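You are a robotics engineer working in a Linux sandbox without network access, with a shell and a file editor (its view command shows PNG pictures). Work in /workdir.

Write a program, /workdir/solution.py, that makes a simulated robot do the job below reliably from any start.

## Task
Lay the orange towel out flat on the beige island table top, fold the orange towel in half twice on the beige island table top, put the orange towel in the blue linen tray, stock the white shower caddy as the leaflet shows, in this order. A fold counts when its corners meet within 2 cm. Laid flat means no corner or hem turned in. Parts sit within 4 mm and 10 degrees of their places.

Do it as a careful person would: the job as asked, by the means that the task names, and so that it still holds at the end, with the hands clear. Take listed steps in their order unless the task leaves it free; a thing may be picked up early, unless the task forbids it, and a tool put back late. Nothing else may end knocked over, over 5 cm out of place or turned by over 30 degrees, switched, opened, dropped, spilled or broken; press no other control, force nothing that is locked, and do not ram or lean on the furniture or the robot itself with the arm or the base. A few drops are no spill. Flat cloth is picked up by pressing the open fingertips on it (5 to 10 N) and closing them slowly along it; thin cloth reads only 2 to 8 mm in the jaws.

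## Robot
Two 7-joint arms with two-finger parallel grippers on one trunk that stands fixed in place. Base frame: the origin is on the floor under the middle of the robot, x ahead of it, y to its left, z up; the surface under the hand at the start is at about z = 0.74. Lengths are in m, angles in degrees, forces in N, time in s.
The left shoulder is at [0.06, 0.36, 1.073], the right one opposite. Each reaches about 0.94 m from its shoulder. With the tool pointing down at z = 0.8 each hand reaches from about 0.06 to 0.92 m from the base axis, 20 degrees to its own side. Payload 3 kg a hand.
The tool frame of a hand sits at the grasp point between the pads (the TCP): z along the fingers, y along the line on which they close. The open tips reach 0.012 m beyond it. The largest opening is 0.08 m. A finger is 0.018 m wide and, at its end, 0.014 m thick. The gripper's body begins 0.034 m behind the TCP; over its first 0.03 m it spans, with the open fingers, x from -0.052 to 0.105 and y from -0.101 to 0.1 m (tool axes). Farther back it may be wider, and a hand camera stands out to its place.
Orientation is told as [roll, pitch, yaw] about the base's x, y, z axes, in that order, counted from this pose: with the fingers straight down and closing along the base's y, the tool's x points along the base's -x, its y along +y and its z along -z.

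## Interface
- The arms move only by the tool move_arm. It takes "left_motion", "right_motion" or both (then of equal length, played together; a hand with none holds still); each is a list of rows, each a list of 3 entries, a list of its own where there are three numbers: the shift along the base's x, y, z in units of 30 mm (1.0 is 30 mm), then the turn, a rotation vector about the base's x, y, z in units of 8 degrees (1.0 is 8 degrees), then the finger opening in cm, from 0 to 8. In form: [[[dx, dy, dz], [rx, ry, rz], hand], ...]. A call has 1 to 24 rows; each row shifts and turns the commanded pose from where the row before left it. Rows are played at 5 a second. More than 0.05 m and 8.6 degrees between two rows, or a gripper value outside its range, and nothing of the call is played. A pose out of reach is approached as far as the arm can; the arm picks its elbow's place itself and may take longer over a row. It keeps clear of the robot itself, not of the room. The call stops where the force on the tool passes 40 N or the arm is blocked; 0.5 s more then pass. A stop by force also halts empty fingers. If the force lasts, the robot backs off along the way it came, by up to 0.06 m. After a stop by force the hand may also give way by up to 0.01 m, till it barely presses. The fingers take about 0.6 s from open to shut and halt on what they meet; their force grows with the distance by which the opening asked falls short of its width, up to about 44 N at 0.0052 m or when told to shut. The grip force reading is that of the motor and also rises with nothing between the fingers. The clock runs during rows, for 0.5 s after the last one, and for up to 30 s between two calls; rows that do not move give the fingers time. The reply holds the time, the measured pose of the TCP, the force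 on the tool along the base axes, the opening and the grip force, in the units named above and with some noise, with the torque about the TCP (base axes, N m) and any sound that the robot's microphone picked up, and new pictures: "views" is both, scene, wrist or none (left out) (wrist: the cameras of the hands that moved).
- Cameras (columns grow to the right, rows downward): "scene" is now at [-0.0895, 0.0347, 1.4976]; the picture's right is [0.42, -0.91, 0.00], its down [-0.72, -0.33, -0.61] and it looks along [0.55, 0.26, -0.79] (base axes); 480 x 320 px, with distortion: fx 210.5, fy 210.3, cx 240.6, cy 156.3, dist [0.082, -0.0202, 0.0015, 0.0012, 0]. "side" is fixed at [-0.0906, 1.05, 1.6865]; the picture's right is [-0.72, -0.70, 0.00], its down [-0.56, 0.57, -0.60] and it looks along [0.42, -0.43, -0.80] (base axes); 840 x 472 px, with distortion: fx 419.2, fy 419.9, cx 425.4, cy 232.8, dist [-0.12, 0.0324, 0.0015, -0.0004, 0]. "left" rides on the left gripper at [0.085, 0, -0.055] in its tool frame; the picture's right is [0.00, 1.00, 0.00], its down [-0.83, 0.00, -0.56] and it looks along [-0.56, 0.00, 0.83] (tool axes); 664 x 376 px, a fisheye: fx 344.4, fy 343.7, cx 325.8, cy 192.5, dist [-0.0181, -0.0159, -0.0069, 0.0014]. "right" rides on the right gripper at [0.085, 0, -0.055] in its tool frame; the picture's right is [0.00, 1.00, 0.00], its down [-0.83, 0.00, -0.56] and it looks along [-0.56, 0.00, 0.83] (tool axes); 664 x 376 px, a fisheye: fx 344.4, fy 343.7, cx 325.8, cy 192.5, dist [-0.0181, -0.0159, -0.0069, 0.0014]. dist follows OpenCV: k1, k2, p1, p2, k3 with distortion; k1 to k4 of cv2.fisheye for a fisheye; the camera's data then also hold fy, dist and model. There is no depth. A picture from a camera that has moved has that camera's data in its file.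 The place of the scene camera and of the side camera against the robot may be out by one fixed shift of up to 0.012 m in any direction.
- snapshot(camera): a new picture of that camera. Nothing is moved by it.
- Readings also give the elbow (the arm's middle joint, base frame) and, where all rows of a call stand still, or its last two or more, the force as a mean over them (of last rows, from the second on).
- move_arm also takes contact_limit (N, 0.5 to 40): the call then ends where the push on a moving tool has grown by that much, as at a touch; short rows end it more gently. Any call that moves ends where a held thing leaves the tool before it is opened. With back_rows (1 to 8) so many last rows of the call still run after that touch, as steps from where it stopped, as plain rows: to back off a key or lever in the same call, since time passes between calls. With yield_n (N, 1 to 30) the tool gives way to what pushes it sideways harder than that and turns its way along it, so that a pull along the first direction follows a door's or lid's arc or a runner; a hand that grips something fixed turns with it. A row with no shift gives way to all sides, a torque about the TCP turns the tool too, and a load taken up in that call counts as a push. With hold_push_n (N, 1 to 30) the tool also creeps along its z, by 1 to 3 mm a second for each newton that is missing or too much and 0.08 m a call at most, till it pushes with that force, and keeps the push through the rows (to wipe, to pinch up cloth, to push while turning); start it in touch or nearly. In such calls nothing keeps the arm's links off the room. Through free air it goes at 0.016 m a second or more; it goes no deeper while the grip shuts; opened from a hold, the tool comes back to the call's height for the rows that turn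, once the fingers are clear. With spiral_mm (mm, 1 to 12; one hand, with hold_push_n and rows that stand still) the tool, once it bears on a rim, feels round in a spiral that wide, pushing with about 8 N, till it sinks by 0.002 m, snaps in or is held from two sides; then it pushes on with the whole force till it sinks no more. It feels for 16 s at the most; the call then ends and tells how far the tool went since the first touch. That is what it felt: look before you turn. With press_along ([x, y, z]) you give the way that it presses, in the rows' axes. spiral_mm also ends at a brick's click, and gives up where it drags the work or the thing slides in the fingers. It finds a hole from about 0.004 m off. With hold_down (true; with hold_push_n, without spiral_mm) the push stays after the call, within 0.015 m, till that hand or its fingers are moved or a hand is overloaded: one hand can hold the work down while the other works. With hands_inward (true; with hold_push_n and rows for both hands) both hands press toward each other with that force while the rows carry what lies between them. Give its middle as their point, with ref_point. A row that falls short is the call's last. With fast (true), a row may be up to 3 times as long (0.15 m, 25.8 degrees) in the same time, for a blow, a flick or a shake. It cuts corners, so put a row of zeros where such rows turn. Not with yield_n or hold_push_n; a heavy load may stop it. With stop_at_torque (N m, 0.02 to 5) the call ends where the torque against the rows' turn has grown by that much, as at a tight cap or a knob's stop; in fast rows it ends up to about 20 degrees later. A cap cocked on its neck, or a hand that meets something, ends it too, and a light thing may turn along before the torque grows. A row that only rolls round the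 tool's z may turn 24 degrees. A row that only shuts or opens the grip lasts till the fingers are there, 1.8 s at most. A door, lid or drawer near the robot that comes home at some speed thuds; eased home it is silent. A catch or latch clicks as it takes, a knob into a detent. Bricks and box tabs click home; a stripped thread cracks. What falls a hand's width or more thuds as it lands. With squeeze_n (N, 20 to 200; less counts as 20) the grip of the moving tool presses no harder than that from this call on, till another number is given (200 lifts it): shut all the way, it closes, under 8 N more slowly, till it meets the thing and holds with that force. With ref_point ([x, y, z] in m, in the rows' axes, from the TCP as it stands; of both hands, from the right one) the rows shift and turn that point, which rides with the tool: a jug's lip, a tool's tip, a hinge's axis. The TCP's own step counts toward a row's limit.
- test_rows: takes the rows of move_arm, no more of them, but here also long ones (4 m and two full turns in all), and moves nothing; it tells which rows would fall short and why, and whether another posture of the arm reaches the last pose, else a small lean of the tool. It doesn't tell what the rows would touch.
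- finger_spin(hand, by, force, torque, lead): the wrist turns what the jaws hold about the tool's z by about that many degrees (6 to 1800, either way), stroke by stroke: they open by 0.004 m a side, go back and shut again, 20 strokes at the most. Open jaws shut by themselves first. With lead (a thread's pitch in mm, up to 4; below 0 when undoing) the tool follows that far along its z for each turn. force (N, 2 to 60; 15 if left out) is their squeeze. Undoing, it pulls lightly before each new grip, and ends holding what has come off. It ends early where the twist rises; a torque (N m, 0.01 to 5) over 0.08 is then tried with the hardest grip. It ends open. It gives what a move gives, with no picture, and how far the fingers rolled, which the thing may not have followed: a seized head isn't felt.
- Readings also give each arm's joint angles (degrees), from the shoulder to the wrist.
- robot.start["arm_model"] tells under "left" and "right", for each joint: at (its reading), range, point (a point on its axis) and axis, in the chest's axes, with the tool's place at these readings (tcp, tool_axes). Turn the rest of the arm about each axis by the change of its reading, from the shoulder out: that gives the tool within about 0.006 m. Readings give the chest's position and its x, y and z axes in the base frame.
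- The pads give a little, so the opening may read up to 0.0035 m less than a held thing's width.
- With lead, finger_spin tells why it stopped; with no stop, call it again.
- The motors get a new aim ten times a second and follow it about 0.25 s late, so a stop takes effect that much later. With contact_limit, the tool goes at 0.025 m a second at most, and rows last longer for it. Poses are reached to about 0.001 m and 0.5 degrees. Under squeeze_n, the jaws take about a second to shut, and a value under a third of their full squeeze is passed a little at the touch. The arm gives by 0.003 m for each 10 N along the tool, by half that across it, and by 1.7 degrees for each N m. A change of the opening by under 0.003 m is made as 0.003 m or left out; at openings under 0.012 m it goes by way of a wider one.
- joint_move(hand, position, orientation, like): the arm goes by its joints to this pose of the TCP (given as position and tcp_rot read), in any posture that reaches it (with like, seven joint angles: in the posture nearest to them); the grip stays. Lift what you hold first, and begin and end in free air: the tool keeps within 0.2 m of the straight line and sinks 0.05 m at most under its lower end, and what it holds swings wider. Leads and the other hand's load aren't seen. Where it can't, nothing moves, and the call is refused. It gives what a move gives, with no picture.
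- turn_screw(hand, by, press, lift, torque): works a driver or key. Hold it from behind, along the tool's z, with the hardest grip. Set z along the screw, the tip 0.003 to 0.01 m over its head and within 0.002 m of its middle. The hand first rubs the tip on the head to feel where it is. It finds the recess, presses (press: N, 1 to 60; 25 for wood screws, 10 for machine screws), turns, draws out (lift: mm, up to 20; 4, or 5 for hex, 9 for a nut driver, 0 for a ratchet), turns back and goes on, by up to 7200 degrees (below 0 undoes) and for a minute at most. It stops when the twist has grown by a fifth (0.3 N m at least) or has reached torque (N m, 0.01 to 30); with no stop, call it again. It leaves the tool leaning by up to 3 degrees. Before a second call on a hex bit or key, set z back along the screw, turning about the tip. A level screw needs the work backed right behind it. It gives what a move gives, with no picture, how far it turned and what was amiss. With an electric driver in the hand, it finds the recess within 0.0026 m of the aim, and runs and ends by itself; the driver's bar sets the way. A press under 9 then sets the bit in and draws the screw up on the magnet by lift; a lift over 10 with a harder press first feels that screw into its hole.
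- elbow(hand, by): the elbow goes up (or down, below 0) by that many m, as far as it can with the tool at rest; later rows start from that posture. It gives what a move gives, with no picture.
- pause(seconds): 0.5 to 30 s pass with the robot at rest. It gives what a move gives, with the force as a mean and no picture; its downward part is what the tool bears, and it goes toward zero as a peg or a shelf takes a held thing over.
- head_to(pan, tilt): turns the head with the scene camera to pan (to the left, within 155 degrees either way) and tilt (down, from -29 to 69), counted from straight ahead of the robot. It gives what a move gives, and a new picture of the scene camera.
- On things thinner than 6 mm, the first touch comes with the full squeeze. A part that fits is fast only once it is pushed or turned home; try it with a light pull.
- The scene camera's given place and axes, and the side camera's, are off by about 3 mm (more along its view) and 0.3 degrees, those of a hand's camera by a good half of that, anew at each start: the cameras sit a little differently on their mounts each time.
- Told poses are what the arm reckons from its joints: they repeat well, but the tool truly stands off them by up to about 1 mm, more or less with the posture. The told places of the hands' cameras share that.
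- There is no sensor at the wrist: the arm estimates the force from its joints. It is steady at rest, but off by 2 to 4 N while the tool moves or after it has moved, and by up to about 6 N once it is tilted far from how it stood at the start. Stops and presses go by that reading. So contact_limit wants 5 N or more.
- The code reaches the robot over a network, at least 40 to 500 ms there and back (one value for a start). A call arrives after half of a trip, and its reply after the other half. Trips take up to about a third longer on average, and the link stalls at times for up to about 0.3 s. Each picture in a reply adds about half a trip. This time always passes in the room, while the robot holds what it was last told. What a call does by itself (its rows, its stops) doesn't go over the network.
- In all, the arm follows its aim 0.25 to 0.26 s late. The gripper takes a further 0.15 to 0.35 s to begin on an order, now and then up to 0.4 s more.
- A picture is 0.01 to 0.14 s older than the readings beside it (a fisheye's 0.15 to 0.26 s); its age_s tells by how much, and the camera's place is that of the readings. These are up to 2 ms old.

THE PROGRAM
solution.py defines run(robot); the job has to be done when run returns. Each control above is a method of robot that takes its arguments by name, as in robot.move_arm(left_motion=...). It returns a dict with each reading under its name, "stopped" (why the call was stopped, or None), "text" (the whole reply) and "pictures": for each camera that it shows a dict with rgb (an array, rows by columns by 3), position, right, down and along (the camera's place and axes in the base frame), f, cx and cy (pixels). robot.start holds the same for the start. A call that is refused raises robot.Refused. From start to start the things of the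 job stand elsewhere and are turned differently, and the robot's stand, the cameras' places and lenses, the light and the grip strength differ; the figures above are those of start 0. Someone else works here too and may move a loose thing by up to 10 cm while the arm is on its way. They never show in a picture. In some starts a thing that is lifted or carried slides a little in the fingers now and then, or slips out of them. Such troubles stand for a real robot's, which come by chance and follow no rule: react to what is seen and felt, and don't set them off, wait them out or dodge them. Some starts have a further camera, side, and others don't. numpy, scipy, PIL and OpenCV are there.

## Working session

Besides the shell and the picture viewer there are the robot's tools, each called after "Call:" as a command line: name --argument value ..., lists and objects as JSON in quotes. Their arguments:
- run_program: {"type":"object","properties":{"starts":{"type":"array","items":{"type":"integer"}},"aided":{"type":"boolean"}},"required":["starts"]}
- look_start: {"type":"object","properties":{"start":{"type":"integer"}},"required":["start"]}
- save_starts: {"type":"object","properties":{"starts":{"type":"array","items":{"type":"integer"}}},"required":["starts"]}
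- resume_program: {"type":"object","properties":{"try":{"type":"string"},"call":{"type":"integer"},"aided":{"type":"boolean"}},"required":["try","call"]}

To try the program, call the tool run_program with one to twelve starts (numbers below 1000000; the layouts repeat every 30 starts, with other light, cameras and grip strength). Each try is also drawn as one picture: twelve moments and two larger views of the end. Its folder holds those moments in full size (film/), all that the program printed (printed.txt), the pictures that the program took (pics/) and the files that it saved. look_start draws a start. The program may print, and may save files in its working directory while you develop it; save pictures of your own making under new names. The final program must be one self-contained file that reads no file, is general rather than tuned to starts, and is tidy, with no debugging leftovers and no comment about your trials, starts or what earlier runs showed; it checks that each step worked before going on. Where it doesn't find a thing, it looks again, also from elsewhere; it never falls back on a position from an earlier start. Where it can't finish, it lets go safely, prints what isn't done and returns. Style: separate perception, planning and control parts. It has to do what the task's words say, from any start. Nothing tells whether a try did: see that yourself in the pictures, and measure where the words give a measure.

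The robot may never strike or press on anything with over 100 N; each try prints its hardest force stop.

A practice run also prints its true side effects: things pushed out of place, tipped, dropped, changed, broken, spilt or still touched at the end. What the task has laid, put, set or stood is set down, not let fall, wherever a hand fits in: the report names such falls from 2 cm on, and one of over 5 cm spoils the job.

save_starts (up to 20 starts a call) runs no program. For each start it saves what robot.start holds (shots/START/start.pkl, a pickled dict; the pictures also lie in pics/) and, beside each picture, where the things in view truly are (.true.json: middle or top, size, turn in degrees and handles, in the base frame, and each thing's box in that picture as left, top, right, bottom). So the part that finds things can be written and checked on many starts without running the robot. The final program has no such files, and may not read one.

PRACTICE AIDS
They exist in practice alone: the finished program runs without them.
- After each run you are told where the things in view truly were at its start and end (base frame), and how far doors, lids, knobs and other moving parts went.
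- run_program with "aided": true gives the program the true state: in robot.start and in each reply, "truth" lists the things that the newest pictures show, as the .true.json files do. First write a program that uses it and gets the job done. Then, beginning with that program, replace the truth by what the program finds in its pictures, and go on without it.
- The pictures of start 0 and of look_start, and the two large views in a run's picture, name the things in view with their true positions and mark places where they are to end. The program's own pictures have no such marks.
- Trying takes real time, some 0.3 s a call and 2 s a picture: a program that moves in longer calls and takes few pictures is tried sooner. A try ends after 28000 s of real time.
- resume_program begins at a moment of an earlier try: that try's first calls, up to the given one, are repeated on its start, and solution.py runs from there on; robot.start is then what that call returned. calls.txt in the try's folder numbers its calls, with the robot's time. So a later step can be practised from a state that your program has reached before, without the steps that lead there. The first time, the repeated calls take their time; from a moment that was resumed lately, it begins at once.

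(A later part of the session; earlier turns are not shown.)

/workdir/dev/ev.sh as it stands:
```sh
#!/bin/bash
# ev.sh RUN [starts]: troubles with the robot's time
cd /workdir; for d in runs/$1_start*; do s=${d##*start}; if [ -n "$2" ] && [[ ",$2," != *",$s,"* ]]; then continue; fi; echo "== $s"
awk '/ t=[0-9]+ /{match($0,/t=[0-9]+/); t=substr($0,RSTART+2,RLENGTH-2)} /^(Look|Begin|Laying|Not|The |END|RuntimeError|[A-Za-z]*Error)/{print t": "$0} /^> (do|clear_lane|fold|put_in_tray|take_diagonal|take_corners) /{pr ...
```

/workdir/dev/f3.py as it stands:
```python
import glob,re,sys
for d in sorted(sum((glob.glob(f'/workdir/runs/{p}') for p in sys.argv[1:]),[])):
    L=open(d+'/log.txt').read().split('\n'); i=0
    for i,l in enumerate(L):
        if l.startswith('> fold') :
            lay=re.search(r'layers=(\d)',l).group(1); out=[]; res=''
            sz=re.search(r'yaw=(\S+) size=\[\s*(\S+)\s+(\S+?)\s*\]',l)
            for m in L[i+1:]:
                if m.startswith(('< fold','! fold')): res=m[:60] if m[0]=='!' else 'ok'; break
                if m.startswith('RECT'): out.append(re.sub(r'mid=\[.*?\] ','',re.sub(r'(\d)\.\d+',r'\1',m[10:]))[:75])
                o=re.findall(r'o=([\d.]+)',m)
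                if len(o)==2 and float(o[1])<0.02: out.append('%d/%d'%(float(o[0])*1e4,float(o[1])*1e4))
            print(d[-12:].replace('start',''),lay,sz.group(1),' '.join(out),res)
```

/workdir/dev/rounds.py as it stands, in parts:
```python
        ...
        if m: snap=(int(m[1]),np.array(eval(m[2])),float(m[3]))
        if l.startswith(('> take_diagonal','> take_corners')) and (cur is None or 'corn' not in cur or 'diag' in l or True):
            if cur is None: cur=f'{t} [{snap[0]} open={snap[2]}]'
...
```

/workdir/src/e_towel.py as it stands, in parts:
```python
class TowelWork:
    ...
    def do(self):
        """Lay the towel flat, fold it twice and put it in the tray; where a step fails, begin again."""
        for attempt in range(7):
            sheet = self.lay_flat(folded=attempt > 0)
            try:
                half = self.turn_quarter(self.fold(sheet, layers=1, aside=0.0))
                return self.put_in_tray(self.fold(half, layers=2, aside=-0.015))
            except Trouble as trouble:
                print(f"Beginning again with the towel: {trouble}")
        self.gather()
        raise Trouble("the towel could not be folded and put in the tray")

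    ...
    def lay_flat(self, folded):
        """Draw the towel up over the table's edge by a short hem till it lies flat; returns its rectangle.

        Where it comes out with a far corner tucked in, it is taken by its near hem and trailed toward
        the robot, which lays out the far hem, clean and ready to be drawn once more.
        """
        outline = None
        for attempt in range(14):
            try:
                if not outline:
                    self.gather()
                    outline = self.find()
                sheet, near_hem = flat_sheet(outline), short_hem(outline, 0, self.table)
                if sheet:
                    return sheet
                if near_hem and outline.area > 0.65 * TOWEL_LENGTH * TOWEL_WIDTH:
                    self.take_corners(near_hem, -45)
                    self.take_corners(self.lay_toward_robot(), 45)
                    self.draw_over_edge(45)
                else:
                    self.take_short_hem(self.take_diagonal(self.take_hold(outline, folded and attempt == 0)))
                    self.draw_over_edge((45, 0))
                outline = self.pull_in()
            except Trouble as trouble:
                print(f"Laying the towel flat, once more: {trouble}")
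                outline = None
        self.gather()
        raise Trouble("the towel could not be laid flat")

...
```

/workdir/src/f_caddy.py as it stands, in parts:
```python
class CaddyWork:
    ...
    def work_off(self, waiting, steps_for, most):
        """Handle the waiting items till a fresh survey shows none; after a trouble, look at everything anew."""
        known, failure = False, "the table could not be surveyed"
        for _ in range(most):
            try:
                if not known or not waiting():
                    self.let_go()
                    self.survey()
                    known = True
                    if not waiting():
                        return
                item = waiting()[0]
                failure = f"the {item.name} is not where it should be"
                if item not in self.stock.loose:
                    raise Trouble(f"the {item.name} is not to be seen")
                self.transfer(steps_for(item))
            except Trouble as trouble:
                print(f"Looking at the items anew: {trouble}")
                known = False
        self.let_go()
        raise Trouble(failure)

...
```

Call:
run_program --starts '[361,362,367,373,377,380,382,383,384,385,386,389]' --aided true

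```text
start 361: the program ran to its end; ended at 1213 s after 565 calls; force stops 0; side effects: none; picture: runs/077_start361/film.png
truly, at the start (base frame, m): orange towel middle [0.525, 0.355, 0.763], its own corners [[0.516, 0.32, 0.742], [0.643, 0.256, 0.752], [0.635, 0.3, 0.773], [0.398, 0.368, 0.743]], 24% lying open; beige island table top top [0.674, 0.485, 0.74], turned -90.0 degrees; blue linen tray top [0.49, 0.015, 0.744], turned -90.0 degrees; green shampoo bottle middle [0.423, 0.556, 0.797], turned -176.0 degrees; blue shower gel bottle middle [0.475, 0.881, 0.758], turned -2.0 degrees; orange lotion bottle middle [0.394, 0.755, 0.797], turned 113.0 degrees; purple deodorant bottle middle [0.337, 0.517, 0.755], turned 0.0 degrees; pink soap bar middle [0.42, 0.616, 0.773], turned -14.0 degrees; yellow nail brush middle [0.327, 0.707, 0.773], turned -178.0 degrees; blue linen tray middle [0.49, 0.015, 0.757], turned -90.0 degrees
truly, at the end (base frame, m): orange towel middle [0.537, 0.292, 0.743], its own corners [[0.292, 0.43, 0.743], [0.306, 0.138, 0.752], [0.778, 0.163, 0.743], [0.765, 0.447, 0.743]], 99% lying open; beige island table top top [0.674, 0.485, 0.74], turned -90.0 degrees; blue linen tray top [0.49, 0.015, 0.744], turned -90.0 degrees; green shampoo bottle middle [0.583, 0.762, 0.803], turned -178.0 degrees; blue shower gel bottle middle [0.585, 0.699, 0.803], turned 9.0 degrees; orange lotion bottle middle [0.583, 0.638, 0.803], turned 112.0 degrees; purple deodorant bottle middle [0.418, 0.948, 0.755], turned -122.0 degrees; pink soap bar middle [0.533, 0.492, 0.763], turned -44.0 degrees; yellow nail brush middle [0.327, 0.707, 0.773], turned -178.0 degrees; shower stock board middle [0.475, 0.685, 0.745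], turned -90.0 degrees; blue linen tray middle [0.49, 0.015, 0.757], turned -90.0 degrees; white shower caddy middle [0.561, 0.7, 0.767], turned -90.0 degrees

start 362: the program ran to its end; ended at 1209 s after 663 calls; force stops 0; side effects: none; picture: runs/077_start362/film.png
truly, at the start (base frame, m): orange towel middle [0.575, 0.354, 0.763], its own corners [[0.566, 0.32, 0.742], [0.693, 0.255, 0.752], [0.686, 0.3, 0.773], [0.448, 0.368, 0.743]], 24% lying open; beige island table top top [0.724, 0.485, 0.74], turned -90.0 degrees; blue linen tray top [0.54, 0.015, 0.744], turned -90.0 degrees; green shampoo bottle middle [0.527, 0.485, 0.757], turned -3.0 degrees; blue shower gel bottle middle [0.456, 0.769, 0.797], turned 116.0 degrees; orange lotion bottle middle [0.52, 0.767, 0.797], turned -173.0 degrees; purple deodorant bottle middle [0.399, 0.695, 0.787], turned -163.0 degrees; pink soap bar middle [0.363, 0.787, 0.77], turned -149.0 degrees; yellow nail brush middle [0.452, 0.641, 0.773], turned -172.0 degrees; blue linen tray middle [0.54, 0.015, 0.757], turned -90.0 degrees; shower stock board middle [0.525, 0.685, 0.745], turned -90.0 degrees
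truly, at the end (base frame, m): orange towel middle [0.531, 0.311, 0.75], its own corners [[0.531, 0.18, 0.743], [0.591, 0.45, 0.743], [0.443, 0.449, 0.773], [0.449, 0.167, 0.763]], 47% lying open; beige island table top top [0.724, 0.485, 0.74], turned -90.0 degrees; blue linen tray top [0.54, 0.013, 0.744], turned -90.0 degrees; green shampoo bottle middle [0.633, 0.763, 0.803], turned 62.0 degrees; blue shower gel bottle middle [0.634, 0.699, 0.803], turned 114.0 degrees; orange lotion bottle middle [0.634, 0.638, 0.803], turned 180.0 degrees; purple deodorant bottle middle [0.584, 0.7, 0.793], turned -167.0 degrees; pink soap bar middle [0.584, 0.759, 0.779], turned -89.0 degrees; yellow nail brush middle [0.452, 0.641, 0.773], turned -172.0 degrees; blue linen tray middle [0.54, 0.013, 0.757], turned -90.0 degrees; shower stock board middle [0.525, 0.685, 0.745], turned -90.0 degrees; white shower caddy middle [0.611, 0.7, 0.767], turned -90.0 degrees

start 367: the program ran to its end; ended at 1207 s after 640 calls; force stops 0; side effects: none; picture: runs/077_start367/film.png
truly, at the start (base frame, m): orange towel middle [0.675, 0.005, 0.763], its own corners [[0.666, -0.03, 0.742], [0.793, -0.094, 0.752], [0.786, -0.05, 0.773], [0.548, 0.018, 0.743]], 24% lying open; beige island table top top [0.824, 0.135, 0.74], turned -90.0 degrees; blue linen tray top [0.64, -0.335, 0.744], turned -90.0 degrees; green shampoo bottle middle [0.561, 0.387, 0.797], turned 29.0 degrees; blue shower gel bottle middle [0.603, 0.458, 0.797], turned -134.0 degrees; orange lotion bottle middle [0.617, 0.356, 0.797], turned -178.0 degrees; purple deodorant bottle middle [0.496, 0.163, 0.755], turned 0.0 degrees; pink soap bar middle [0.494, 0.438, 0.773],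 turned 30.0 degrees; yellow nail brush middle [0.496, 0.312, 0.773], turned 126.0 degrees; shower stock board middle [0.625, 0.335, 0.745], turned -90.0 degrees; white shower caddy middle [0.711, 0.35, 0.767], turned -90.0 degrees; blue linen tray middle [0.64, -0.335, 0.757], turned -90.0 degrees
truly, at the end (base frame, m): orange towel middle [0.6, -0.043, 0.757], its own corners [[0.718, -0.158, 0.743], [0.5, -0.172, 0.764], [0.621, 0.029, 0.743], [0.505, 0.096, 0.743]], 32% lying open; beige island table top top [0.824, 0.135, 0.74], turned -90.0 degrees; blue linen tray top [0.64, -0.335, 0.744], turned -90.0 degrees; green shampoo bottle middle [0.733, 0.413, 0.803], turned 26.0 degrees; blue shower gel bottle middle [0.735, 0.35, 0.803], turned -134.0 degrees; orange lotion bottle middle [0.734, 0.288, 0.803], turned -178.0 degrees; purple deodorant bottle middle [0.624, 0.62, 0.755], turned 180.0 degrees; pink soap bar middle [0.494, 0.438, 0.773], turned 30.0 degrees; yellow nail brush middle [0.496, 0.312, 0.773], turned 126.0 degrees; shower stock board middle [0.625, 0.335, 0.745], turned -90.0 degrees; blue linen tray middle [0.64, -0.335, 0.757], turned -90.0 degrees; white shower caddy middle [0.711, 0.35, 0.767], turned -90.0 degrees
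truly, parts that move: bathroom cleaner trigger turns from 0 (shut) to 20 (open) degrees: -0 at the start, -0 to -0 on the way, -0 at the end

start 373: the program ran to its end; ended at 1127 s after 667 calls; force stops 0; side effects: none; picture: runs/077_start373/film.png
truly, at the start (base frame, m): orange towel middle [0.525, 0.405, 0.763], its own corners [[0.516, 0.37, 0.742], [0.643, 0.306, 0.752], [0.635, 0.35, 0.773], [0.398, 0.418, 0.743]], 24% lying open; beige island table top top [0.674, 0.535, 0.74], turned -90.0 degrees; blue linen tray top [0.49, 0.065, 0.744], turned -90.0 degrees; green shampoo bottle middle [0.38, 0.793, 0.797], turned 38.0 degrees; blue shower gel bottle middle [0.402, 0.856, 0.797], turned -54.0 degrees; orange lotion bottle middle [0.432, 0.663, 0.797], turned 37.0 degrees; purple deodorant bottle middle [0.425, 0.564, 0.755], turned 8.0 degrees; pink soap bar middle [0.507, 0.613, 0.773], turned -29.0 degrees; yellow nail brush middle [0.345, 0.717, 0.773], turned 58.0 degrees; blue linen tray middle [0.49, 0.065, 0.757], turned -90.0 degrees; shower stock board middle [0.475, 0.735, 0.745], turned -90.0 degrees; white shower caddy middle [0.561, 0.75, 0.767], turned -90.0 degrees
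truly, at the end (base frame, m): orange towel middle [0.46, 0.312, 0.764], its own corners [[0.528, 0.308, 0.743], [0.443, 0.376, 0.743], [0.497, 0.416, 0.743], [0.58, 0.236, 0.743]], 25% lying open; beige island table top top [0.674, 0.535, 0.74], turned -90.0 degrees; blue linen tray top [0.49, 0.065, 0.744], turned -90.0 degrees; green shampoo bottle middle [0.583, 0.813, 0.803], turned 41.0 degrees; blue shower gel bottle middle [0.584, 0.75, 0.803], turned -62.0 degrees; orange lotion bottle middle [0.583, 0.688, 0.803], turned 34.0 degrees; purple deodorant bottle middle [0.534, 0.751, 0.793], turned -71.0 degrees; pink soap bar middle [0.532, 0.809, 0.779], turned -90.0 degrees; yellow nail brush middle [0.532, 0.693, 0.779], turned -90.0 degrees; blue linen tray middle [0.49, 0.065, 0.757], turned -90.0 degrees; shower stock board middle [0.475, 0.735, 0.745], turned -90.0 degrees; white shower caddy middle [0.56, 0.75, 0.767], turned -90.0 degrees

start 377: the program ran to its end; ended at 641 s after 395 calls; force stops 0; side effects: none; picture: runs/077_start377/film.png
truly, at the start (base frame, m): orange towel middle [0.575, 0.355, 0.763], its own corners [[0.566, 0.32, 0.742], [0.693, 0.256, 0.752], [0.685, 0.3, 0.773], [0.448, 0.368, 0.743]], 24% lying open; beige island table top top [0.724, 0.485, 0.74], turned -90.0 degrees; blue linen tray top [0.54, 0.015, 0.744], turned -90.0 degrees; green shampoo bottle middle [0.491, 0.639, 0.797], turned 99.0 degrees; blue shower gel bottle middle [0.479, 0.882, 0.758], turned 2.0 degrees; orange lotion bottle middle [0.508, 0.726, 0.797], turned 114.0 degrees; purple deodorant bottle middle [0.402, 0.517, 0.755], turned -178.0 degrees; pink soap bar middle [0.42, 0.786, 0.773], turned -10.0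 degrees; yellow nail brush middle [0.397, 0.693, 0.773], turned -67.0 degrees; blue linen tray middle [0.54, 0.015, 0.757], turned -90.0 degrees; shower stock board middle [0.525, 0.685, 0.745], turned -90.0 degrees; white shower caddy middle [0.611, 0.7, 0.767], turned -90.0 degrees
truly, at the end (base frame, m): orange towel middle [0.534, 0.005, 0.757], its own corners [[0.629, -0.064, 0.747], [0.646, -0.063, 0.759], [0.638, -0.074, 0.757], [0.64, -0.07, 0.752]], 27% lying open; beige island table top top [0.724, 0.485, 0.74], turned -90.0 degrees; blue linen tray top [0.54, 0.015, 0.744], turned -90.0 degrees; green shampoo bottle middle [0.633, 0.762, 0.803], turned 103.0 degrees; blue shower gel bottle middle [0.633, 0.7, 0.803], turned 87.0 degrees; orange lotion bottle middle [0.632, 0.638, 0.803], turned 106.0 degrees; purple deodorant bottle middle [0.583, 0.7, 0.793], turned -141.0 degrees; pink soap bar middle [0.583, 0.758, 0.779], turned -90.0 degrees; yellow nail brush middle [0.584, 0.643, 0.779], turned -90.0 degrees; blue linen tray middle [0.54, 0.015, 0.757], turned -90.0 degrees; shower stock board middle [0.525, 0.685, 0.745], turned -90.0 degrees; white shower caddy middle [0.611, 0.7, 0.767], turned -90.0 degrees

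start 380: the program ran to its end; ended at 1117 s after 642 calls; force stops 0; side effects: none; picture: runs/077_start380/film.png
truly, at the start (base frame, m): orange towel middle [0.575, 0.305, 0.763], its own corners [[0.566, 0.27, 0.742], [0.693, 0.206, 0.752], [0.685, 0.25, 0.773], [0.448, 0.318, 0.743]], 24% lying open; beige island table top top [0.724, 0.435, 0.74], turned -90.0 degrees; blue linen tray top [0.54, -0.035, 0.744], turned -90.0 degrees; green shampoo bottle middle [0.463, 0.539, 0.797], turned 169.0 degrees; blue shower gel bottle middle [0.429, 0.683, 0.797], turned 109.0 degrees; orange lotion bottle middle [0.524, 0.545, 0.797], turned -7.0 degrees; purple deodorant bottle middle [0.449, 0.621, 0.787], turned 4.0 degrees; pink soap bar middle [0.379, 0.756, 0.773], turned 137.0 degrees; yellow nail brush middle [0.378, 0.605, 0.773], turned -34.0 degrees; shower stock board middle [0.525, 0.635, 0.745], turned -90.0 degrees; blue linen tray middle [0.54, -0.035, 0.757], turned -90.0 degrees; white shower caddy middle [0.611, 0.65, 0.767], turned -90.0 degrees
truly, at the end (base frame, m): orange towel middle [0.591, 0.245, 0.743], its own corners [[0.821, 0.401, 0.745], [0.829, 0.105, 0.743], [0.36, 0.09, 0.743], [0.346, 0.384, 0.746]], 99% lying open; beige island table top top [0.724, 0.435, 0.74], turned -90.0 degrees; blue linen tray top [0.54, -0.035, 0.744], turned -90.0 degrees; green shampoo bottle middle [0.633, 0.714, 0.803], turned 168.0 degrees; blue shower gel bottle middle [0.633, 0.652, 0.803], turned 105.0 degrees; orange lotion bottle middle [0.633, 0.589, 0.803], turned -10.0 degrees; purple deodorant bottle middle [0.583, 0.651, 0.793], turned 2.0 degrees; pink soap bar middle [0.583, 0.708, 0.779], turned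 90.0 degrees; yellow nail brush middle [0.583, 0.593, 0.779], turned -90.0 degrees; blue linen tray middle [0.54, -0.035, 0.757], turned -90.0 degrees; shower stock board middle [0.525, 0.635, 0.745], turned -90.0 degrees; white shower caddy middle [0.611, 0.65, 0.767], turned -90.0 degrees

start 382: the program ran to its end; ended at 727 s after 403 calls; force stops 3, the hardest at 40 N; side effects: none; picture: runs/077_start382/film.png
truly, at the start (base frame, m): orange towel middle [0.675, 0.004, 0.763], its own corners [[0.666, -0.03, 0.742], [0.793, -0.095, 0.752], [0.786, -0.05, 0.773], [0.548, 0.018, 0.743]], 24% lying open; beige island table top top [0.824, 0.135, 0.74], turned -90.0 degrees; blue linen tray top [0.64, -0.335, 0.744], turned -90.0 degrees; green shampoo bottle middle [0.639, 0.207, 0.797], turned -10.0 degrees; blue shower gel bottle middle [0.543, 0.457, 0.797], turned -114.0 degrees; orange lotion bottle middle [0.568, 0.338, 0.797], turned -61.0 degrees; purple deodorant bottle middle [0.621, 0.361, 0.787], turned 174.0 degrees; pink soap bar middle [0.463, 0.47, 0.77], turned 148.0 degrees; yellow nail brush middle [0.504, 0.281, 0.773], turned -173.0 degrees; shower stock board middle [0.625, 0.335, 0.745], turned -90.0 degrees; white shower caddy middle [0.711, 0.35, 0.767], turned -90.0 degrees; blue linen tray middle [0.64, -0.335, 0.757], turned -90.0 degrees
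truly, at the end (base frame, m): orange towel middle [0.634, -0.341, 0.757], its own corners [[0.739, -0.414, 0.751], [0.744, -0.418, 0.755], [0.753, -0.404, 0.761], [0.741, -0.409, 0.747]], 27% lying open; beige island table top top [0.824, 0.135, 0.74], turned -90.0 degrees; blue linen tray top [0.64, -0.335, 0.744], turned -90.0 degrees; green shampoo bottle middle [0.735, 0.412, 0.803], turned -6.0 degrees; blue shower gel bottle middle [0.733, 0.35, 0.803], turned -110.0 degrees; orange lotion bottle middle [0.734, 0.289, 0.803], turned -65.0 degrees; purple deodorant bottle middle [0.685, 0.35, 0.793], turned -174.0 degrees; pink soap bar middle [0.685, 0.407, 0.779], turned -90.0 degrees; yellow nail brush middle [0.683, 0.293, 0.779], turned 89.0 degrees; blue linen tray middle [0.64, -0.335, 0.757], turned -90.0 degrees; shower stock board middle [0.625, 0.335, 0.745], turned -90.0 degrees; white shower caddy middle [0.711, 0.35, 0.767], turned -90.0 degrees
truly, parts that move: bathroom cleaner trigger turns from 0 (shut) to 20 (open) degrees: -0 at the start, -0 to -0 on the way, -0 at the end

start 383: the program ran to its end; ended at 692 s after 405 calls; force stops 0; side effects: none; picture: runs/077_start383/film.png
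truly, at the start (base frame, m): orange towel middle [0.625, 0.305, 0.763], its own corners [[0.616, 0.27, 0.742], [0.743, 0.206, 0.752], [0.735, 0.25, 0.773], [0.498, 0.318, 0.743]], 24% lying open; beige island table top top [0.774, 0.435, 0.74], turned -90.0 degrees; blue linen tray top [0.59, -0.035, 0.744], turned -90.0 degrees; green shampoo bottle middle [0.444, 0.447, 0.758], turned 0.0 degrees; blue shower gel bottle middle [0.55, 0.696, 0.797], turned 58.0 degrees; orange lotion bottle middle [0.455, 0.684, 0.797], turned -27.0 degrees; purple deodorant bottle middle [0.452, 0.62, 0.787], turned -118.0 degrees; pink soap bar middle [0.518, 0.795, 0.751], turned 7.0 degrees; yellow nail brush middle [0.437, 0.753, 0.773], turned 157.0 degrees; blue linen tray middle [0.59, -0.035, 0.757], turned -90.0 degrees; shower stock board middle [0.575, 0.635, 0.745], turned -90.0 degrees
truly, at the end (base frame, m): orange towel middle [0.589, -0.043, 0.757], its own corners [[0.69, -0.114, 0.747], [0.7, -0.106, 0.762], [0.695, -0.12, 0.758], [0.697, -0.118, 0.752]], 26% lying open; beige island table top top [0.774, 0.435, 0.74], turned -90.0 degrees; blue linen tray top [0.59, -0.035, 0.744], turned -90.0 degrees; green shampoo bottle middle [0.683, 0.713, 0.803], turned -37.0 degrees; blue shower gel bottle middle [0.683, 0.649, 0.803], turned 61.0 degrees; orange lotion bottle middle [0.683, 0.588, 0.803], turned -30.0 degrees; purple deodorant bottle middle [0.633, 0.65, 0.793], turned -115.0 degrees; pink soap bar middle [0.633, 0.707, 0.779], turned 91.0 degrees; yellow nail brush middle [0.632, 0.593, 0.779], turned 90.0 degrees; blue linen tray middle [0.59, -0.035, 0.757], turned -90.0 degrees; shower stock board middle [0.575, 0.635, 0.745], turned -90.0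 degrees; white shower caddy middle [0.661, 0.65, 0.767], turned -90.0 degrees
truly, parts that move: bathroom cleaner trigger turns from 0 (shut) to 20 (open) degrees: -0 at the start, -0 to -0 on the way, -0 at the end

start 384: the program ran to its end; ended at 1016 s after 507 calls; force stops 0; side effects: none; picture: runs/077_start384/film.png
truly, at the start (base frame, m): orange towel middle [0.575, 0.305, 0.763], its own corners [[0.566, 0.27, 0.742], [0.693, 0.206, 0.752], [0.685, 0.25, 0.773], [0.448, 0.318, 0.743]], 24% lying open; beige island table top top [0.724, 0.435, 0.74], turned -90.0 degrees; blue linen tray top [0.54, -0.035, 0.744], turned -90.0 degrees; green shampoo bottle middle [0.488, 0.64, 0.797], turned 103.0 degrees; blue shower gel bottle middle [0.512, 0.436, 0.758], turned -3.0 degrees; orange lotion bottle middle [0.427, 0.699, 0.797], turned 20.0 degrees; purple deodorant bottle middle [0.434, 0.519, 0.787], turned 11.0 degrees; pink soap bar middle [0.409, 0.764, 0.773], turned 176.0 degrees; yellow nail brush middle [0.409, 0.599, 0.773], turned 153.0 degrees; blue linen tray middle [0.54, -0.035, 0.757], turned -90.0 degrees; shower stock board middle [0.525, 0.635, 0.745], turned -90.0 degrees; white shower caddy middle [0.611, 0.65, 0.767], turned -90.0 degrees
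truly, at the end (base frame, m): orange towel middle [0.549, -0.037, 0.758], its own corners [[0.656, -0.107, 0.747], [0.654, -0.099, 0.763], [0.648, -0.118, 0.757], [0.652, -0.112, 0.752]], 25% lying open; beige island table top top [0.724, 0.435, 0.74], turned -90.0 degrees; blue linen tray top [0.54, -0.035, 0.744], turned -90.0 degrees; green shampoo bottle middle [0.634, 0.712, 0.803], turned 104.0 degrees; blue shower gel bottle middle [0.632, 0.651, 0.803], turned -122.0 degrees; orange lotion bottle middle [0.633, 0.589, 0.803], turned 18.0 degrees; purple deodorant bottle middle [0.583, 0.649, 0.793], turned 14.0 degrees; pink soap bar middle [0.584, 0.707, 0.779], turned -90.0 degrees; yellow nail brush middle [0.584, 0.593, 0.779], turned 89.0 degrees; blue linen tray middle [0.54, -0.035, 0.757], turned -90.0 degrees; shower stock board middle [0.525, 0.635, 0.745], turned -90.0 degrees; white shower caddy middle [0.611, 0.65, 0.767], turned -90.0 degrees
truly, parts that move: bathroom cleaner trigger turns from 0 (shut) to 20 (open) degrees: -0 at the start, -0 to -0 on the way, -0 at the end

start 385: the program ran to its end; ended at 674 s after 416 calls; force stops 0; side effects: none; picture: runs/077_start385/film.png
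truly, at the start (base frame, m): orange towel middle [0.525, 0.354, 0.763], its own corners [[0.516, 0.32, 0.742], [0.643, 0.255, 0.752], [0.636, 0.3, 0.773], [0.398, 0.368, 0.743]], 24% lying open; beige island table top top [0.674, 0.485, 0.74], turned -90.0 degrees; blue linen tray top [0.49, 0.015, 0.744], turned -90.0 degrees; green shampoo bottle middle [0.5, 0.567, 0.797], turned -157.0 degrees; blue shower gel bottle middle [0.416, 0.807, 0.797], turned -167.0 degrees; orange lotion bottle middle [0.473, 0.679, 0.797], turned -166.0 degrees; purple deodorant bottle middle [0.389, 0.593, 0.787], turned 20.0 degrees; pink soap bar middle [0.359, 0.745, 0.773], turned 145.0 degrees; yellow nail brush middle [0.292, 0.657, 0.75], turned -77.0 degrees; blue linen tray middle [0.49, 0.015, 0.757], turned -90.0 degrees
truly, at the end (base frame, m): orange towel middle [0.496, 0.004, 0.758], its own corners [[0.59, -0.065, 0.747], [0.609, -0.061, 0.758], [0.604, -0.071, 0.755], [0.601, -0.073, 0.75]], 27% lying open; beige island table top top [0.674, 0.485, 0.74], turned -90.0 degrees; blue linen tray top [0.49, 0.015, 0.744], turned -90.0 degrees; green shampoo bottle middle [0.585, 0.763, 0.803], turned -161.0 degrees; blue shower gel bottle middle [0.583, 0.7, 0.803], turned -175.0 degrees; orange lotion bottle middle [0.584, 0.639, 0.803], turned -170.0 degrees; purple deodorant bottle middle [0.534, 0.7, 0.793], turned 19.0 degrees; pink soap bar middle [0.533, 0.758, 0.779], turned 89.0 degrees; yellow nail brush middle [0.534, 0.643, 0.779], turned -90.0 degrees; shower stock board middle [0.475, 0.685, 0.745], turned -90.0 degrees; blue linen tray middle [0.49, 0.015, 0.757], turned -90.0 degrees; white shower caddy middle [0.561, 0.7, 0.767], turned -90.0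 degrees

start 386: the program ran to its end; ended at 1182 s after 665 calls; force stops 11, the hardest at 40 N; side effects: none; picture: runs/077_start386/film.png
truly, at the start (base frame, m): orange towel middle [0.675, 0.005, 0.763], its own corners [[0.666, -0.03, 0.742], [0.793, -0.094, 0.752], [0.786, -0.05, 0.773], [0.548, 0.018, 0.743]], 24% lying open; beige island table top top [0.824, 0.135, 0.74], turned -90.0 degrees; blue linen tray top [0.64, -0.335, 0.744], turned -90.0 degrees; green shampoo bottle middle [0.597, 0.319, 0.797], turned -8.0 degrees; blue shower gel bottle middle [0.48, 0.341, 0.797], turned 5.0 degrees; orange lotion bottle middle [0.484, 0.286, 0.797], turned 70.0 degrees; purple deodorant bottle middle [0.541, 0.358, 0.787], turned 78.0 degrees; pink soap bar middle [0.605, 0.395, 0.773], turned 67.0 degrees; yellow nail brush middle [0.484, 0.171, 0.75], turned 173.0 degrees; shower stock board middle [0.625, 0.335, 0.745], turned -90.0 degrees; blue linen tray middle [0.64, -0.335, 0.757], turned -90.0 degrees; white shower caddy middle [0.711, 0.35, 0.767], turned -90.0 degrees
truly, at the end (base frame, m): orange towel middle [0.677, -0.048, 0.743], its own corners [[0.903, -0.203, 0.744], [0.909, 0.088, 0.758], [0.443, 0.102, 0.748], [0.441, -0.189, 0.743]], 96% lying open; beige island table top top [0.824, 0.135, 0.74], turned -90.0 degrees; blue linen tray top [0.64, -0.335, 0.744], turned -90.0 degrees; green shampoo bottle middle [0.733, 0.412, 0.803], turned -8.0 degrees; blue shower gel bottle middle [0.733, 0.35, 0.803], turned -1.0 degrees; orange lotion bottle middle [0.734, 0.289, 0.803], turned 69.0 degrees; purple deodorant bottle middle [0.683, 0.35, 0.793], turned 95.0 degrees; pink soap bar middle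 [0.683, 0.407, 0.779], turned -90.0 degrees; yellow nail brush middle [0.683, 0.292, 0.779], turned -90.0 degrees; shower stock board middle [0.625, 0.335, 0.745], turned -90.0 degrees; blue linen tray middle [0.64, -0.335, 0.757], turned -90.0 degrees; white shower caddy middle [0.711, 0.35, 0.767], turned -90.0 degrees

start 389: the program ran to its end; ended at 1086 s after 639 calls; force stops 0; side effects: none; picture: runs/077_start389/film.png
truly, at the start (base frame, m): orange towel middle [0.675, 0.005, 0.763], its own corners [[0.666, -0.03, 0.742], [0.793, -0.094, 0.752], [0.786, -0.05, 0.773], [0.548, 0.018, 0.743]], 24% lying open; beige island table top top [0.824, 0.135, 0.74], turned -90.0 degrees; blue linen tray top [0.64, -0.335, 0.744], turned -90.0 degrees; green shampoo bottle middle [0.571, 0.209, 0.797], turned 139.0 degrees; blue shower gel bottle middle [0.632, 0.22, 0.797], turned 169.0 degrees; orange lotion bottle middle [0.566, 0.339, 0.797], turned 54.0 degrees; purple deodorant bottle middle [0.62, 0.298, 0.787], turned 8.0 degrees; pink soap bar middle [0.548, 0.451, 0.773], turned -99.0 degrees; yellow nail brush middle [0.439, 0.277, 0.75], turned -87.0 degrees; shower stock board middle [0.625, 0.335, 0.745], turned -90.0 degrees; white shower caddy middle [0.711, 0.35, 0.767], turned -90.0 degrees; blue linen tray middle [0.64, -0.335, 0.757], turned -90.0 degrees
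truly, at the end (base frame, m): orange towel middle [0.642, -0.34, 0.757], its own corners [[0.751, -0.409, 0.747], [0.749, -0.41, 0.761], [0.742, -0.423, 0.755], [0.746, -0.419, 0.749]], 27% lying open; beige island table top top [0.824, 0.135, 0.74], turned -90.0 degrees; blue linen tray top [0.64, -0.335, 0.744], turned -90.0 degrees; green shampoo bottle middle [0.733, 0.412, 0.803], turned 139.0 degrees; blue shower gel bottle middle [0.734, 0.351, 0.803], turned 166.0 degrees; orange lotion bottle middle [0.734, 0.288, 0.803], turned 54.0 degrees; purple deodorant bottle middle [0.684, 0.35, 0.793], turned 37.0 degrees; pink soap bar middle [0.684, 0.407, 0.779], turned -90.0 degrees; yellow nail brush middle [0.684, 0.293, 0.779], turned -89.0 degrees; shower stock board middle [0.625, 0.335, 0.745], turned -90.0 degrees; blue linen tray middle [0.64, -0.335, 0.757], turned -90.0 degrees; white shower caddy middle [0.711, 0.35, 0.767], turned -90.0 degrees
truly, parts that move: bathroom cleaner trigger turns from 0 (shut) to 20 (open) degrees: -0 at the start, -0 to -0 on the way, -0 at the end
```

```bash
cd /workdir; dev/ev.sh 077 "" 170 | sed 's/Laying the towel flat, once more/LF/; s/Beginning again with the towel/BA/; s/Looking at the items anew/IT/; s/take_diagonal/diag/g; s/take_corners/corn/g'| cut -c1-220; python dev/rounds.py '077*'
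```

```text
== 361
8:clear_lane 166:do 204:diag 262: LF: the right hand lost what it held
290:diag 487:diag 616:fold 670:fold 709: BA: the four corners lie too far apart
736:diag 862:fold 871: Not done: GUARD towel
871:do 1101: IT: the hand has no room to take the item
1205: Not done: GUARD caddy
1213: END 1212.8 real=3197
== 362
7:clear_lane 104:do 137:diag 234:fold 280:fold 313:put_in_tray 332: BA: the four corners lie too far apart
356:diag 467:fold 514:fold 521: BA: stopped in row 1 (left hand): the arm was blocked (arm near the other arm); the commanded pose is
564:diag 695:diag 793:corn 838:corn 868: Not done: GUARD towel
868:do 1075: IT: the left hand lost what it held
1203: Not done: GUARD caddy
1209: END 1209.3 real=3605
== 367
10:clear_lane 98: IT: the purple deodorant bottle could not be set down in its place
139:do 174:diag 210: LF: the left hand lost what it held
243:diag 244: LF: stopped in row 2 (left hand): the held thing left the tool; the commanded pose is now the measured one
245: LF: the left hand lost what it held
272:diag 350: LF: the corner next to the held one does not show
380:diag 494:diag 614:diag 719:corn 767:corn 800: LF: the left hand lost what it held
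830:diag 868: Not done: GUARD towel
868:do 920: IT: the left hand lost what it held
1077: IT: the purple deodorant bottle sits too badly in the fingers
1169: IT: stopped in row 17 (left hand): the arm was blocked; the commanded pose is now the measured one
1200: Not done: GUARD caddy
1207: END 1207.3 real=3367
== 373
6:clear_lane 89: IT: the left hand lost what it held
178:do 209:diag 324:fold 368:fold 394: BA: the four corners lie too far apart
419:diag 522:corn 572:corn 654:fold 699:fold 737: BA: the four corners lie too far apart
775:diag 871: Not done: GUARD towel
871:do 1127: END 1126.6 real=3337
== 377
6:clear_lane 101:do 134:diag 248:fold 294:fold 323:put_in_tray 374:do 640: END 640.5 real=1702
== 380
6:clear_lane 38:do 68:diag 164:fold 205:fold 234:put_in_tray 265: BA: the fingers did not get hold of all the layers
296:diag 405:fold 451:fold 472: BA: the fingers did not get hold of the cloth
511:diag 616:fold 664:fold 691:put_in_tray 723: BA: the fingers did not get hold of all the layers
749:diag 863:fold 869: Not done: GUARD towel
869:do 1117: END 1116.8 real=3324
== 382
10:clear_lane 47:do 83:diag 87: LF: the left hand lost what it held
116:diag 228:corn 268:corn 328:fold 377:fold 409:put_in_tray 465:do 727: END 727.2 real=1926
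== 383
6:clear_lane 106:do 140:diag 247:fold 294:fold 324:put_in_tray 379:do 692: END 692.3 real=1650
== 384
7:clear_lane 125:do 161:diag 290:diag 342: LF: the corner next to the held one does not show
380:diag 526:fold 580:fold 622:put_in_tray 681:do 1016: END 1015.5 real=2751
== 385
6:clear_lane 42:do 74:diag 177:fold 223:fold 252:put_in_tray 301:do 457: IT: the left hand lost what it held
674: END 674.1 real=1631
== 386
9:clear_lane 108:do 143:diag 279:diag 305: LF: the right hand lost what it held
338:diag 376: LF: the fingers did not get hold of the cloth
410:diag 447: LF: the fingers did not get hold of the cloth
475:diag 594: LF: the towel does not come to hang by a corner
622:diag 762:diag 863:corn 872: Not done: GUARD towel
872:do 1182: END 1181.6 real=3347
== 389
8:clear_lane 39:do 72:diag 98: LF: the right hand lost what it held
129:diag 242:diag 347:diag 450:diag 494: LF: the corner next to the held one does not show
522:diag 675:fold 724:fold 752:put_in_tray 802:do 1086: END 1085.5 real=3341
== 361
  204 [103 open=0.24] diag l.51 hem [117] ! the right hand lost what it held
  290 [141 open=0.27] diag l.30 r.45 l.53 hem s.552 draw s.209 -> [233] open=0.83
  487 [233 open=0.83] diag l.53 hem s.558 draw s.212 -> [298] open=1.0
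  736 [341 open=0.27] diag r.53 hem s.540 draw s.209 -> [404] open=0.99
== 362
  137 [84 open=0.24] diag l.52 hem s.547 draw s.237 -> [140] open=1.0
  356 [195 open=0.26] diag r.53 hem s.494 draw s.211 -> [258] open=0.99
  564 [293 open=0.49] diag r.50 hem s.491 draw s.245 -> [363] open=0.99
  695 [363 open=0.99] diag l.53 hem s.536 draw s.217 -> [419] open=0.94
== 367
  174 [102 open=0.24] diag l.53 hem s.563 [116] ! the left hand lost what it held
  243 [133 open=0.25] diag l [133] ! stopped in row 2 (left hand): the held thing
  272 [149 open=0.25] diag l.40 r.51 hem s.531 [194] ! the corner next to the held one does not sho
  380 [203 open=0.26] diag l.48 hem s.508 draw s.259 -> [256] open=0.74
  494 [256 open=0.74] diag r.53 hem s.551 draw s.214 -> [312] open=0.67
  614 [312 open=0.67] diag l.53 hem s.559 draw s.214 -> [368] open=0.95
  719 [368 open=0.95] corn s.234 corn draw [388] ! the left hand lost what it held
== 373
  209 [136 open=0.24] diag l.52 hem s.544 draw s.208 -> [203] open=1.0
  419 [246 open=0.27] diag r.53 hem s.555 draw s.226 -> [304] open=0.98
  522 [304 open=0.98] corn s.242 corn draw s.241 -> [365] open=1.0
== 377
  134 [85 open=0.24] diag l.53 hem s.551 draw s.218 -> [148] open=1.0
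== 380
  68 [45 open=0.24] diag l.52 hem s.536 draw s.223 -> [101] open=1.0
  296 [162 open=0.27] diag r.53 hem s.534 draw s.216 -> [227] open=1.0
  511 [267 open=0.5] diag r.53 hem s.528 draw s.209 -> [334] open=1.0
  749 [397 open=0.26] diag r.53 hem s.534 draw s.212 -> [462] open=0.99
== 382
  83 [46 open=0.24] diag l [46] ! the left hand lost what it held
  116 [62 open=0.29] diag l.52 hem s.552 draw s.211 -> [125] open=1.0
  228 [125 open=1.0] corn s.233 corn draw s.231 -> [167] open=1.0
== 383
  140 [84 open=0.24] diag l.51 hem s.513 draw s.244 -> [141] open=1.0
== 384
  161 [84 open=0.24] diag l.53 hem s.545 draw s.230 -> [140] open=0.65
  290 [140 open=0.65] diag l.53 hem s.557 [169] ! the corner next to the held one does not sho
  380 [181 open=0.29] diag l.28 r.53 hem s.540 draw s.224 -> [255] open=1.0
== 385
  74 [45 open=0.24] diag l.51 hem s.491 draw s.237 -> [101] open=1.0
== 386
  143 [85 open=0.24] diag l.51 hem s.548 draw s.222 -> [148] open=0.67
  279 [148 open=0.67] diag l.53 [166] ! the right hand lost what it held
  338 [181 open=0.3] diag l [195] ! the fingers did not get hold of the cloth
  410 [219 open=0.28] diag r [233] ! the fingers did not get hold of the cloth
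  475 [256 open=0.24] diag l.35 r.39 l.47 r.47 [318] ! the towel does not come to hang by a corner
  622 [336 open=0.25] diag l.33 r.52 hem s.541 draw s.213 -> [408] open=0.64
  762 [408 open=0.64] diag l.53 hem s.567 draw s.206 -> [464] open=0.96
== 389
  72 [46 open=0.24] diag l.52 [60] ! the right hand lost what it held
  129 [75 open=0.3] diag r.51 hem s.553 draw s.221 -> [131] open=0.81
  242 [131 open=0.81] diag l.53 hem s.568 draw s.225 -> [187] open=0.84
  347 [187 open=0.84] diag l.51 hem s.550 draw s.214 -> [243] open=0.78
  450 [243 open=0.78] diag r.51 hem s.552 [272] ! the corner next to the held one does not sho
  522 [281 open=0.28] diag l.46 r.53 hem s.552 draw s.228 -> [367] open=1.0
```

```bash
cd /workdir; python dev/f3.py '077*' | sed 's/  */ /g' | cut -c1-200
```

```text
077_361 1 -2.4 73/57 39/54 39/54 39/37 37/37 yaw=0 size=[234 285] ext=[244 299] gaps=[3 0 7 3] bulge=10 whole=False) ok
077_361 2 -2.4 70/90 57/80 54/78 54/78 51/75 yaw=-2 size=[156 243] ext=[159 247] gaps=[ 7 3 11 7] bulge=8 whole=True) ! fold: the four corners lie too far apart
077_361 1 2.7 
077_362 1 0.3 77/38 38/38 38/38 38/38 38/38 yaw=1 size=[235 290] ext=[242 297] gaps=[3 0 5 3 ] bulge=7 whole=False) ok
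077_362 2 -2.1 88/101 77/91 77/88 77/88 73/80 yaw=-1 size=[158 242] ext=[160 246] gaps=[ 9 6 21 5] bulge=15 whole=True) ok
077_362 1 2.1 38/42 38/38 38/38 38/38 38/38 yaw=0 size=[234 287] ext=[246 295] gaps=[2 1 5 4] bulge=10 whole=False) ok
077_362 2 -3.1 ! fold: stopped in row 1 (left hand): the arm was blocked (a
077_373 1 -2.2 66/39 39/39 39/39 39/39 39/39 yaw=1 size=[233 288] ext=[243 297] gaps=[1 2 5 3 ] bulge=8 whole=False) ok
077_373 2 -1.7 86/97 74/86 70/82 70/82 66/78 yaw=2 size=[159 239 ] ext=[161 244] gaps=[ 7 3 12 4] bulge=8 whole=True) ! fold: the four corners lie too far apart
077_373 1 1.1 70/70 39/43 39/43 39/43 39/43 yaw=0 size=[236 293] ext=[243 303] gaps=[2 0 5 4] bulge=8 whole=False) ok
077_373 2 -1.2 66/94 59/82 59/78 59/78 51/74 yaw=3 size=[153 236] ext=[161 244] gaps=[ 5 0 13 11] bulge=10 whole=True) ! fold: the four corners lie too far apart
077_377 1 -0.6 44/78 42/42 42/42 39/42 39/42 yaw=0 size=[235 285] ext=[244 293] gaps=[3 0 5 1] bulge=8 whole=False) ok
077_377 2 -2.6 86/101 75/91 73/86 73/86 65/81 yaw=0 size=[158 242] ext=[162 248] gaps=[ 8 5 12 3] bulge=9 whole=True) ok
077_380 1 0.3 39/39 39/39 39/39 39/39 36/39 yaw=0 size=[235 290] ext=[243 300] gaps=[3 1 6 1] bulge=9 whole=False) ok
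077_380 2 -1.4 81/91 73/83 70/83 70/83 62/78 yaw=0 size=[158 244] ext=[163 247] gaps=[ 9 4 14 3] bulge=10 whole=True) ok
077_380 1 2.5 65/44 39/42 39/42 39/42 36/42 yaw=0 size=[234 290] ext=[244 299 ] gaps=[3 4 6 4] bulge=10 whole=False) ok
077_380 2 -1.4 83/47 86/57 ! fold: the fingers did not get hold of the cloth
077_380 1 2.7 70/65 39/39 39/39 39/39 39/39 yaw=1 size=[237 288] ext=[245 294] gaps=[2 0 1 3] bulge=6 whole=False) ok
077_380 2 -2.2 95/95 86/88 83/86 83/86 78/78 yaw=-0 size=[158 244] ext=[161 248] gaps=[ 9 3 10 4] bulge=7 whole=True) ok
077_380 1 2.7 
077_382 1 -0.1 38/82 36/41 38/38 36/38 36/38 yaw=0 size=[234 286] ext=[244 296] gaps=[4 0 8 3] bulge=11 whole=False) ok
077_382 2 -2.8 84/91 70/84 67/82 67/82 72/77 yaw=1 size=[152 242] ext=[159 246. ] gaps=[10 2 10 3] bulge=8 whole=Tru ok
077_383 1 0.1 68/74 40/40 40/37 40/37 37/37 yaw=0 size=[235 285] ext=[247 293] gaps=[3 2 6 4] bulge=10 whole=False) ok
077_383 2 -2.5 95/109 87/92 84/87 84/87 77/81 yaw=0 size=[158 241] ext=[160 246] gaps=[ 9 3 11. 4] bulge=7 whole=Tru ok
077_384 1 0.1 38/70 38/41 38/41 38/41 38/38 yaw=0 size=[235 289] ext=[242 300] gaps=[2 3 4 3] bulge=8 whole=False) ok
077_384 2 -2.1 81/61 67/92 57/81 57/78 57/78 43/72 yaw=1 size=[152 236] ext=[161 245] gaps=[ 8 1 17 9] bulge=12 whole=Tru ok
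077_385 1 1.2 63/42 55/42 55/42 55/42 53/42 yaw=3 size=[235 290] ext=[242 302] gaps=[4 0 1 0] bulge=8 whole=False) ok
077_385 2 -0.8 82/80 71/71 67/67 67/65 59/59 yaw=-4 size=[155 241] ext=[159 245] gaps=[ 7 8 12 5] bulge=8 whole=Tr ok
077_389 1 0.3 44/63 44/40 44/40 42/40 42/40 yaw=-0 size=[236 283] ext=[244 302] gaps=[5 1 5 1] bulge=11 whole=False) ok
077_389 2 -1.6 69/105 61/90 57/86 57/86 50/82 yaw=0 size=[154 241] ext=[160 245] gaps=[ 9 1 15 6] bulge=10 whole=True ok
```

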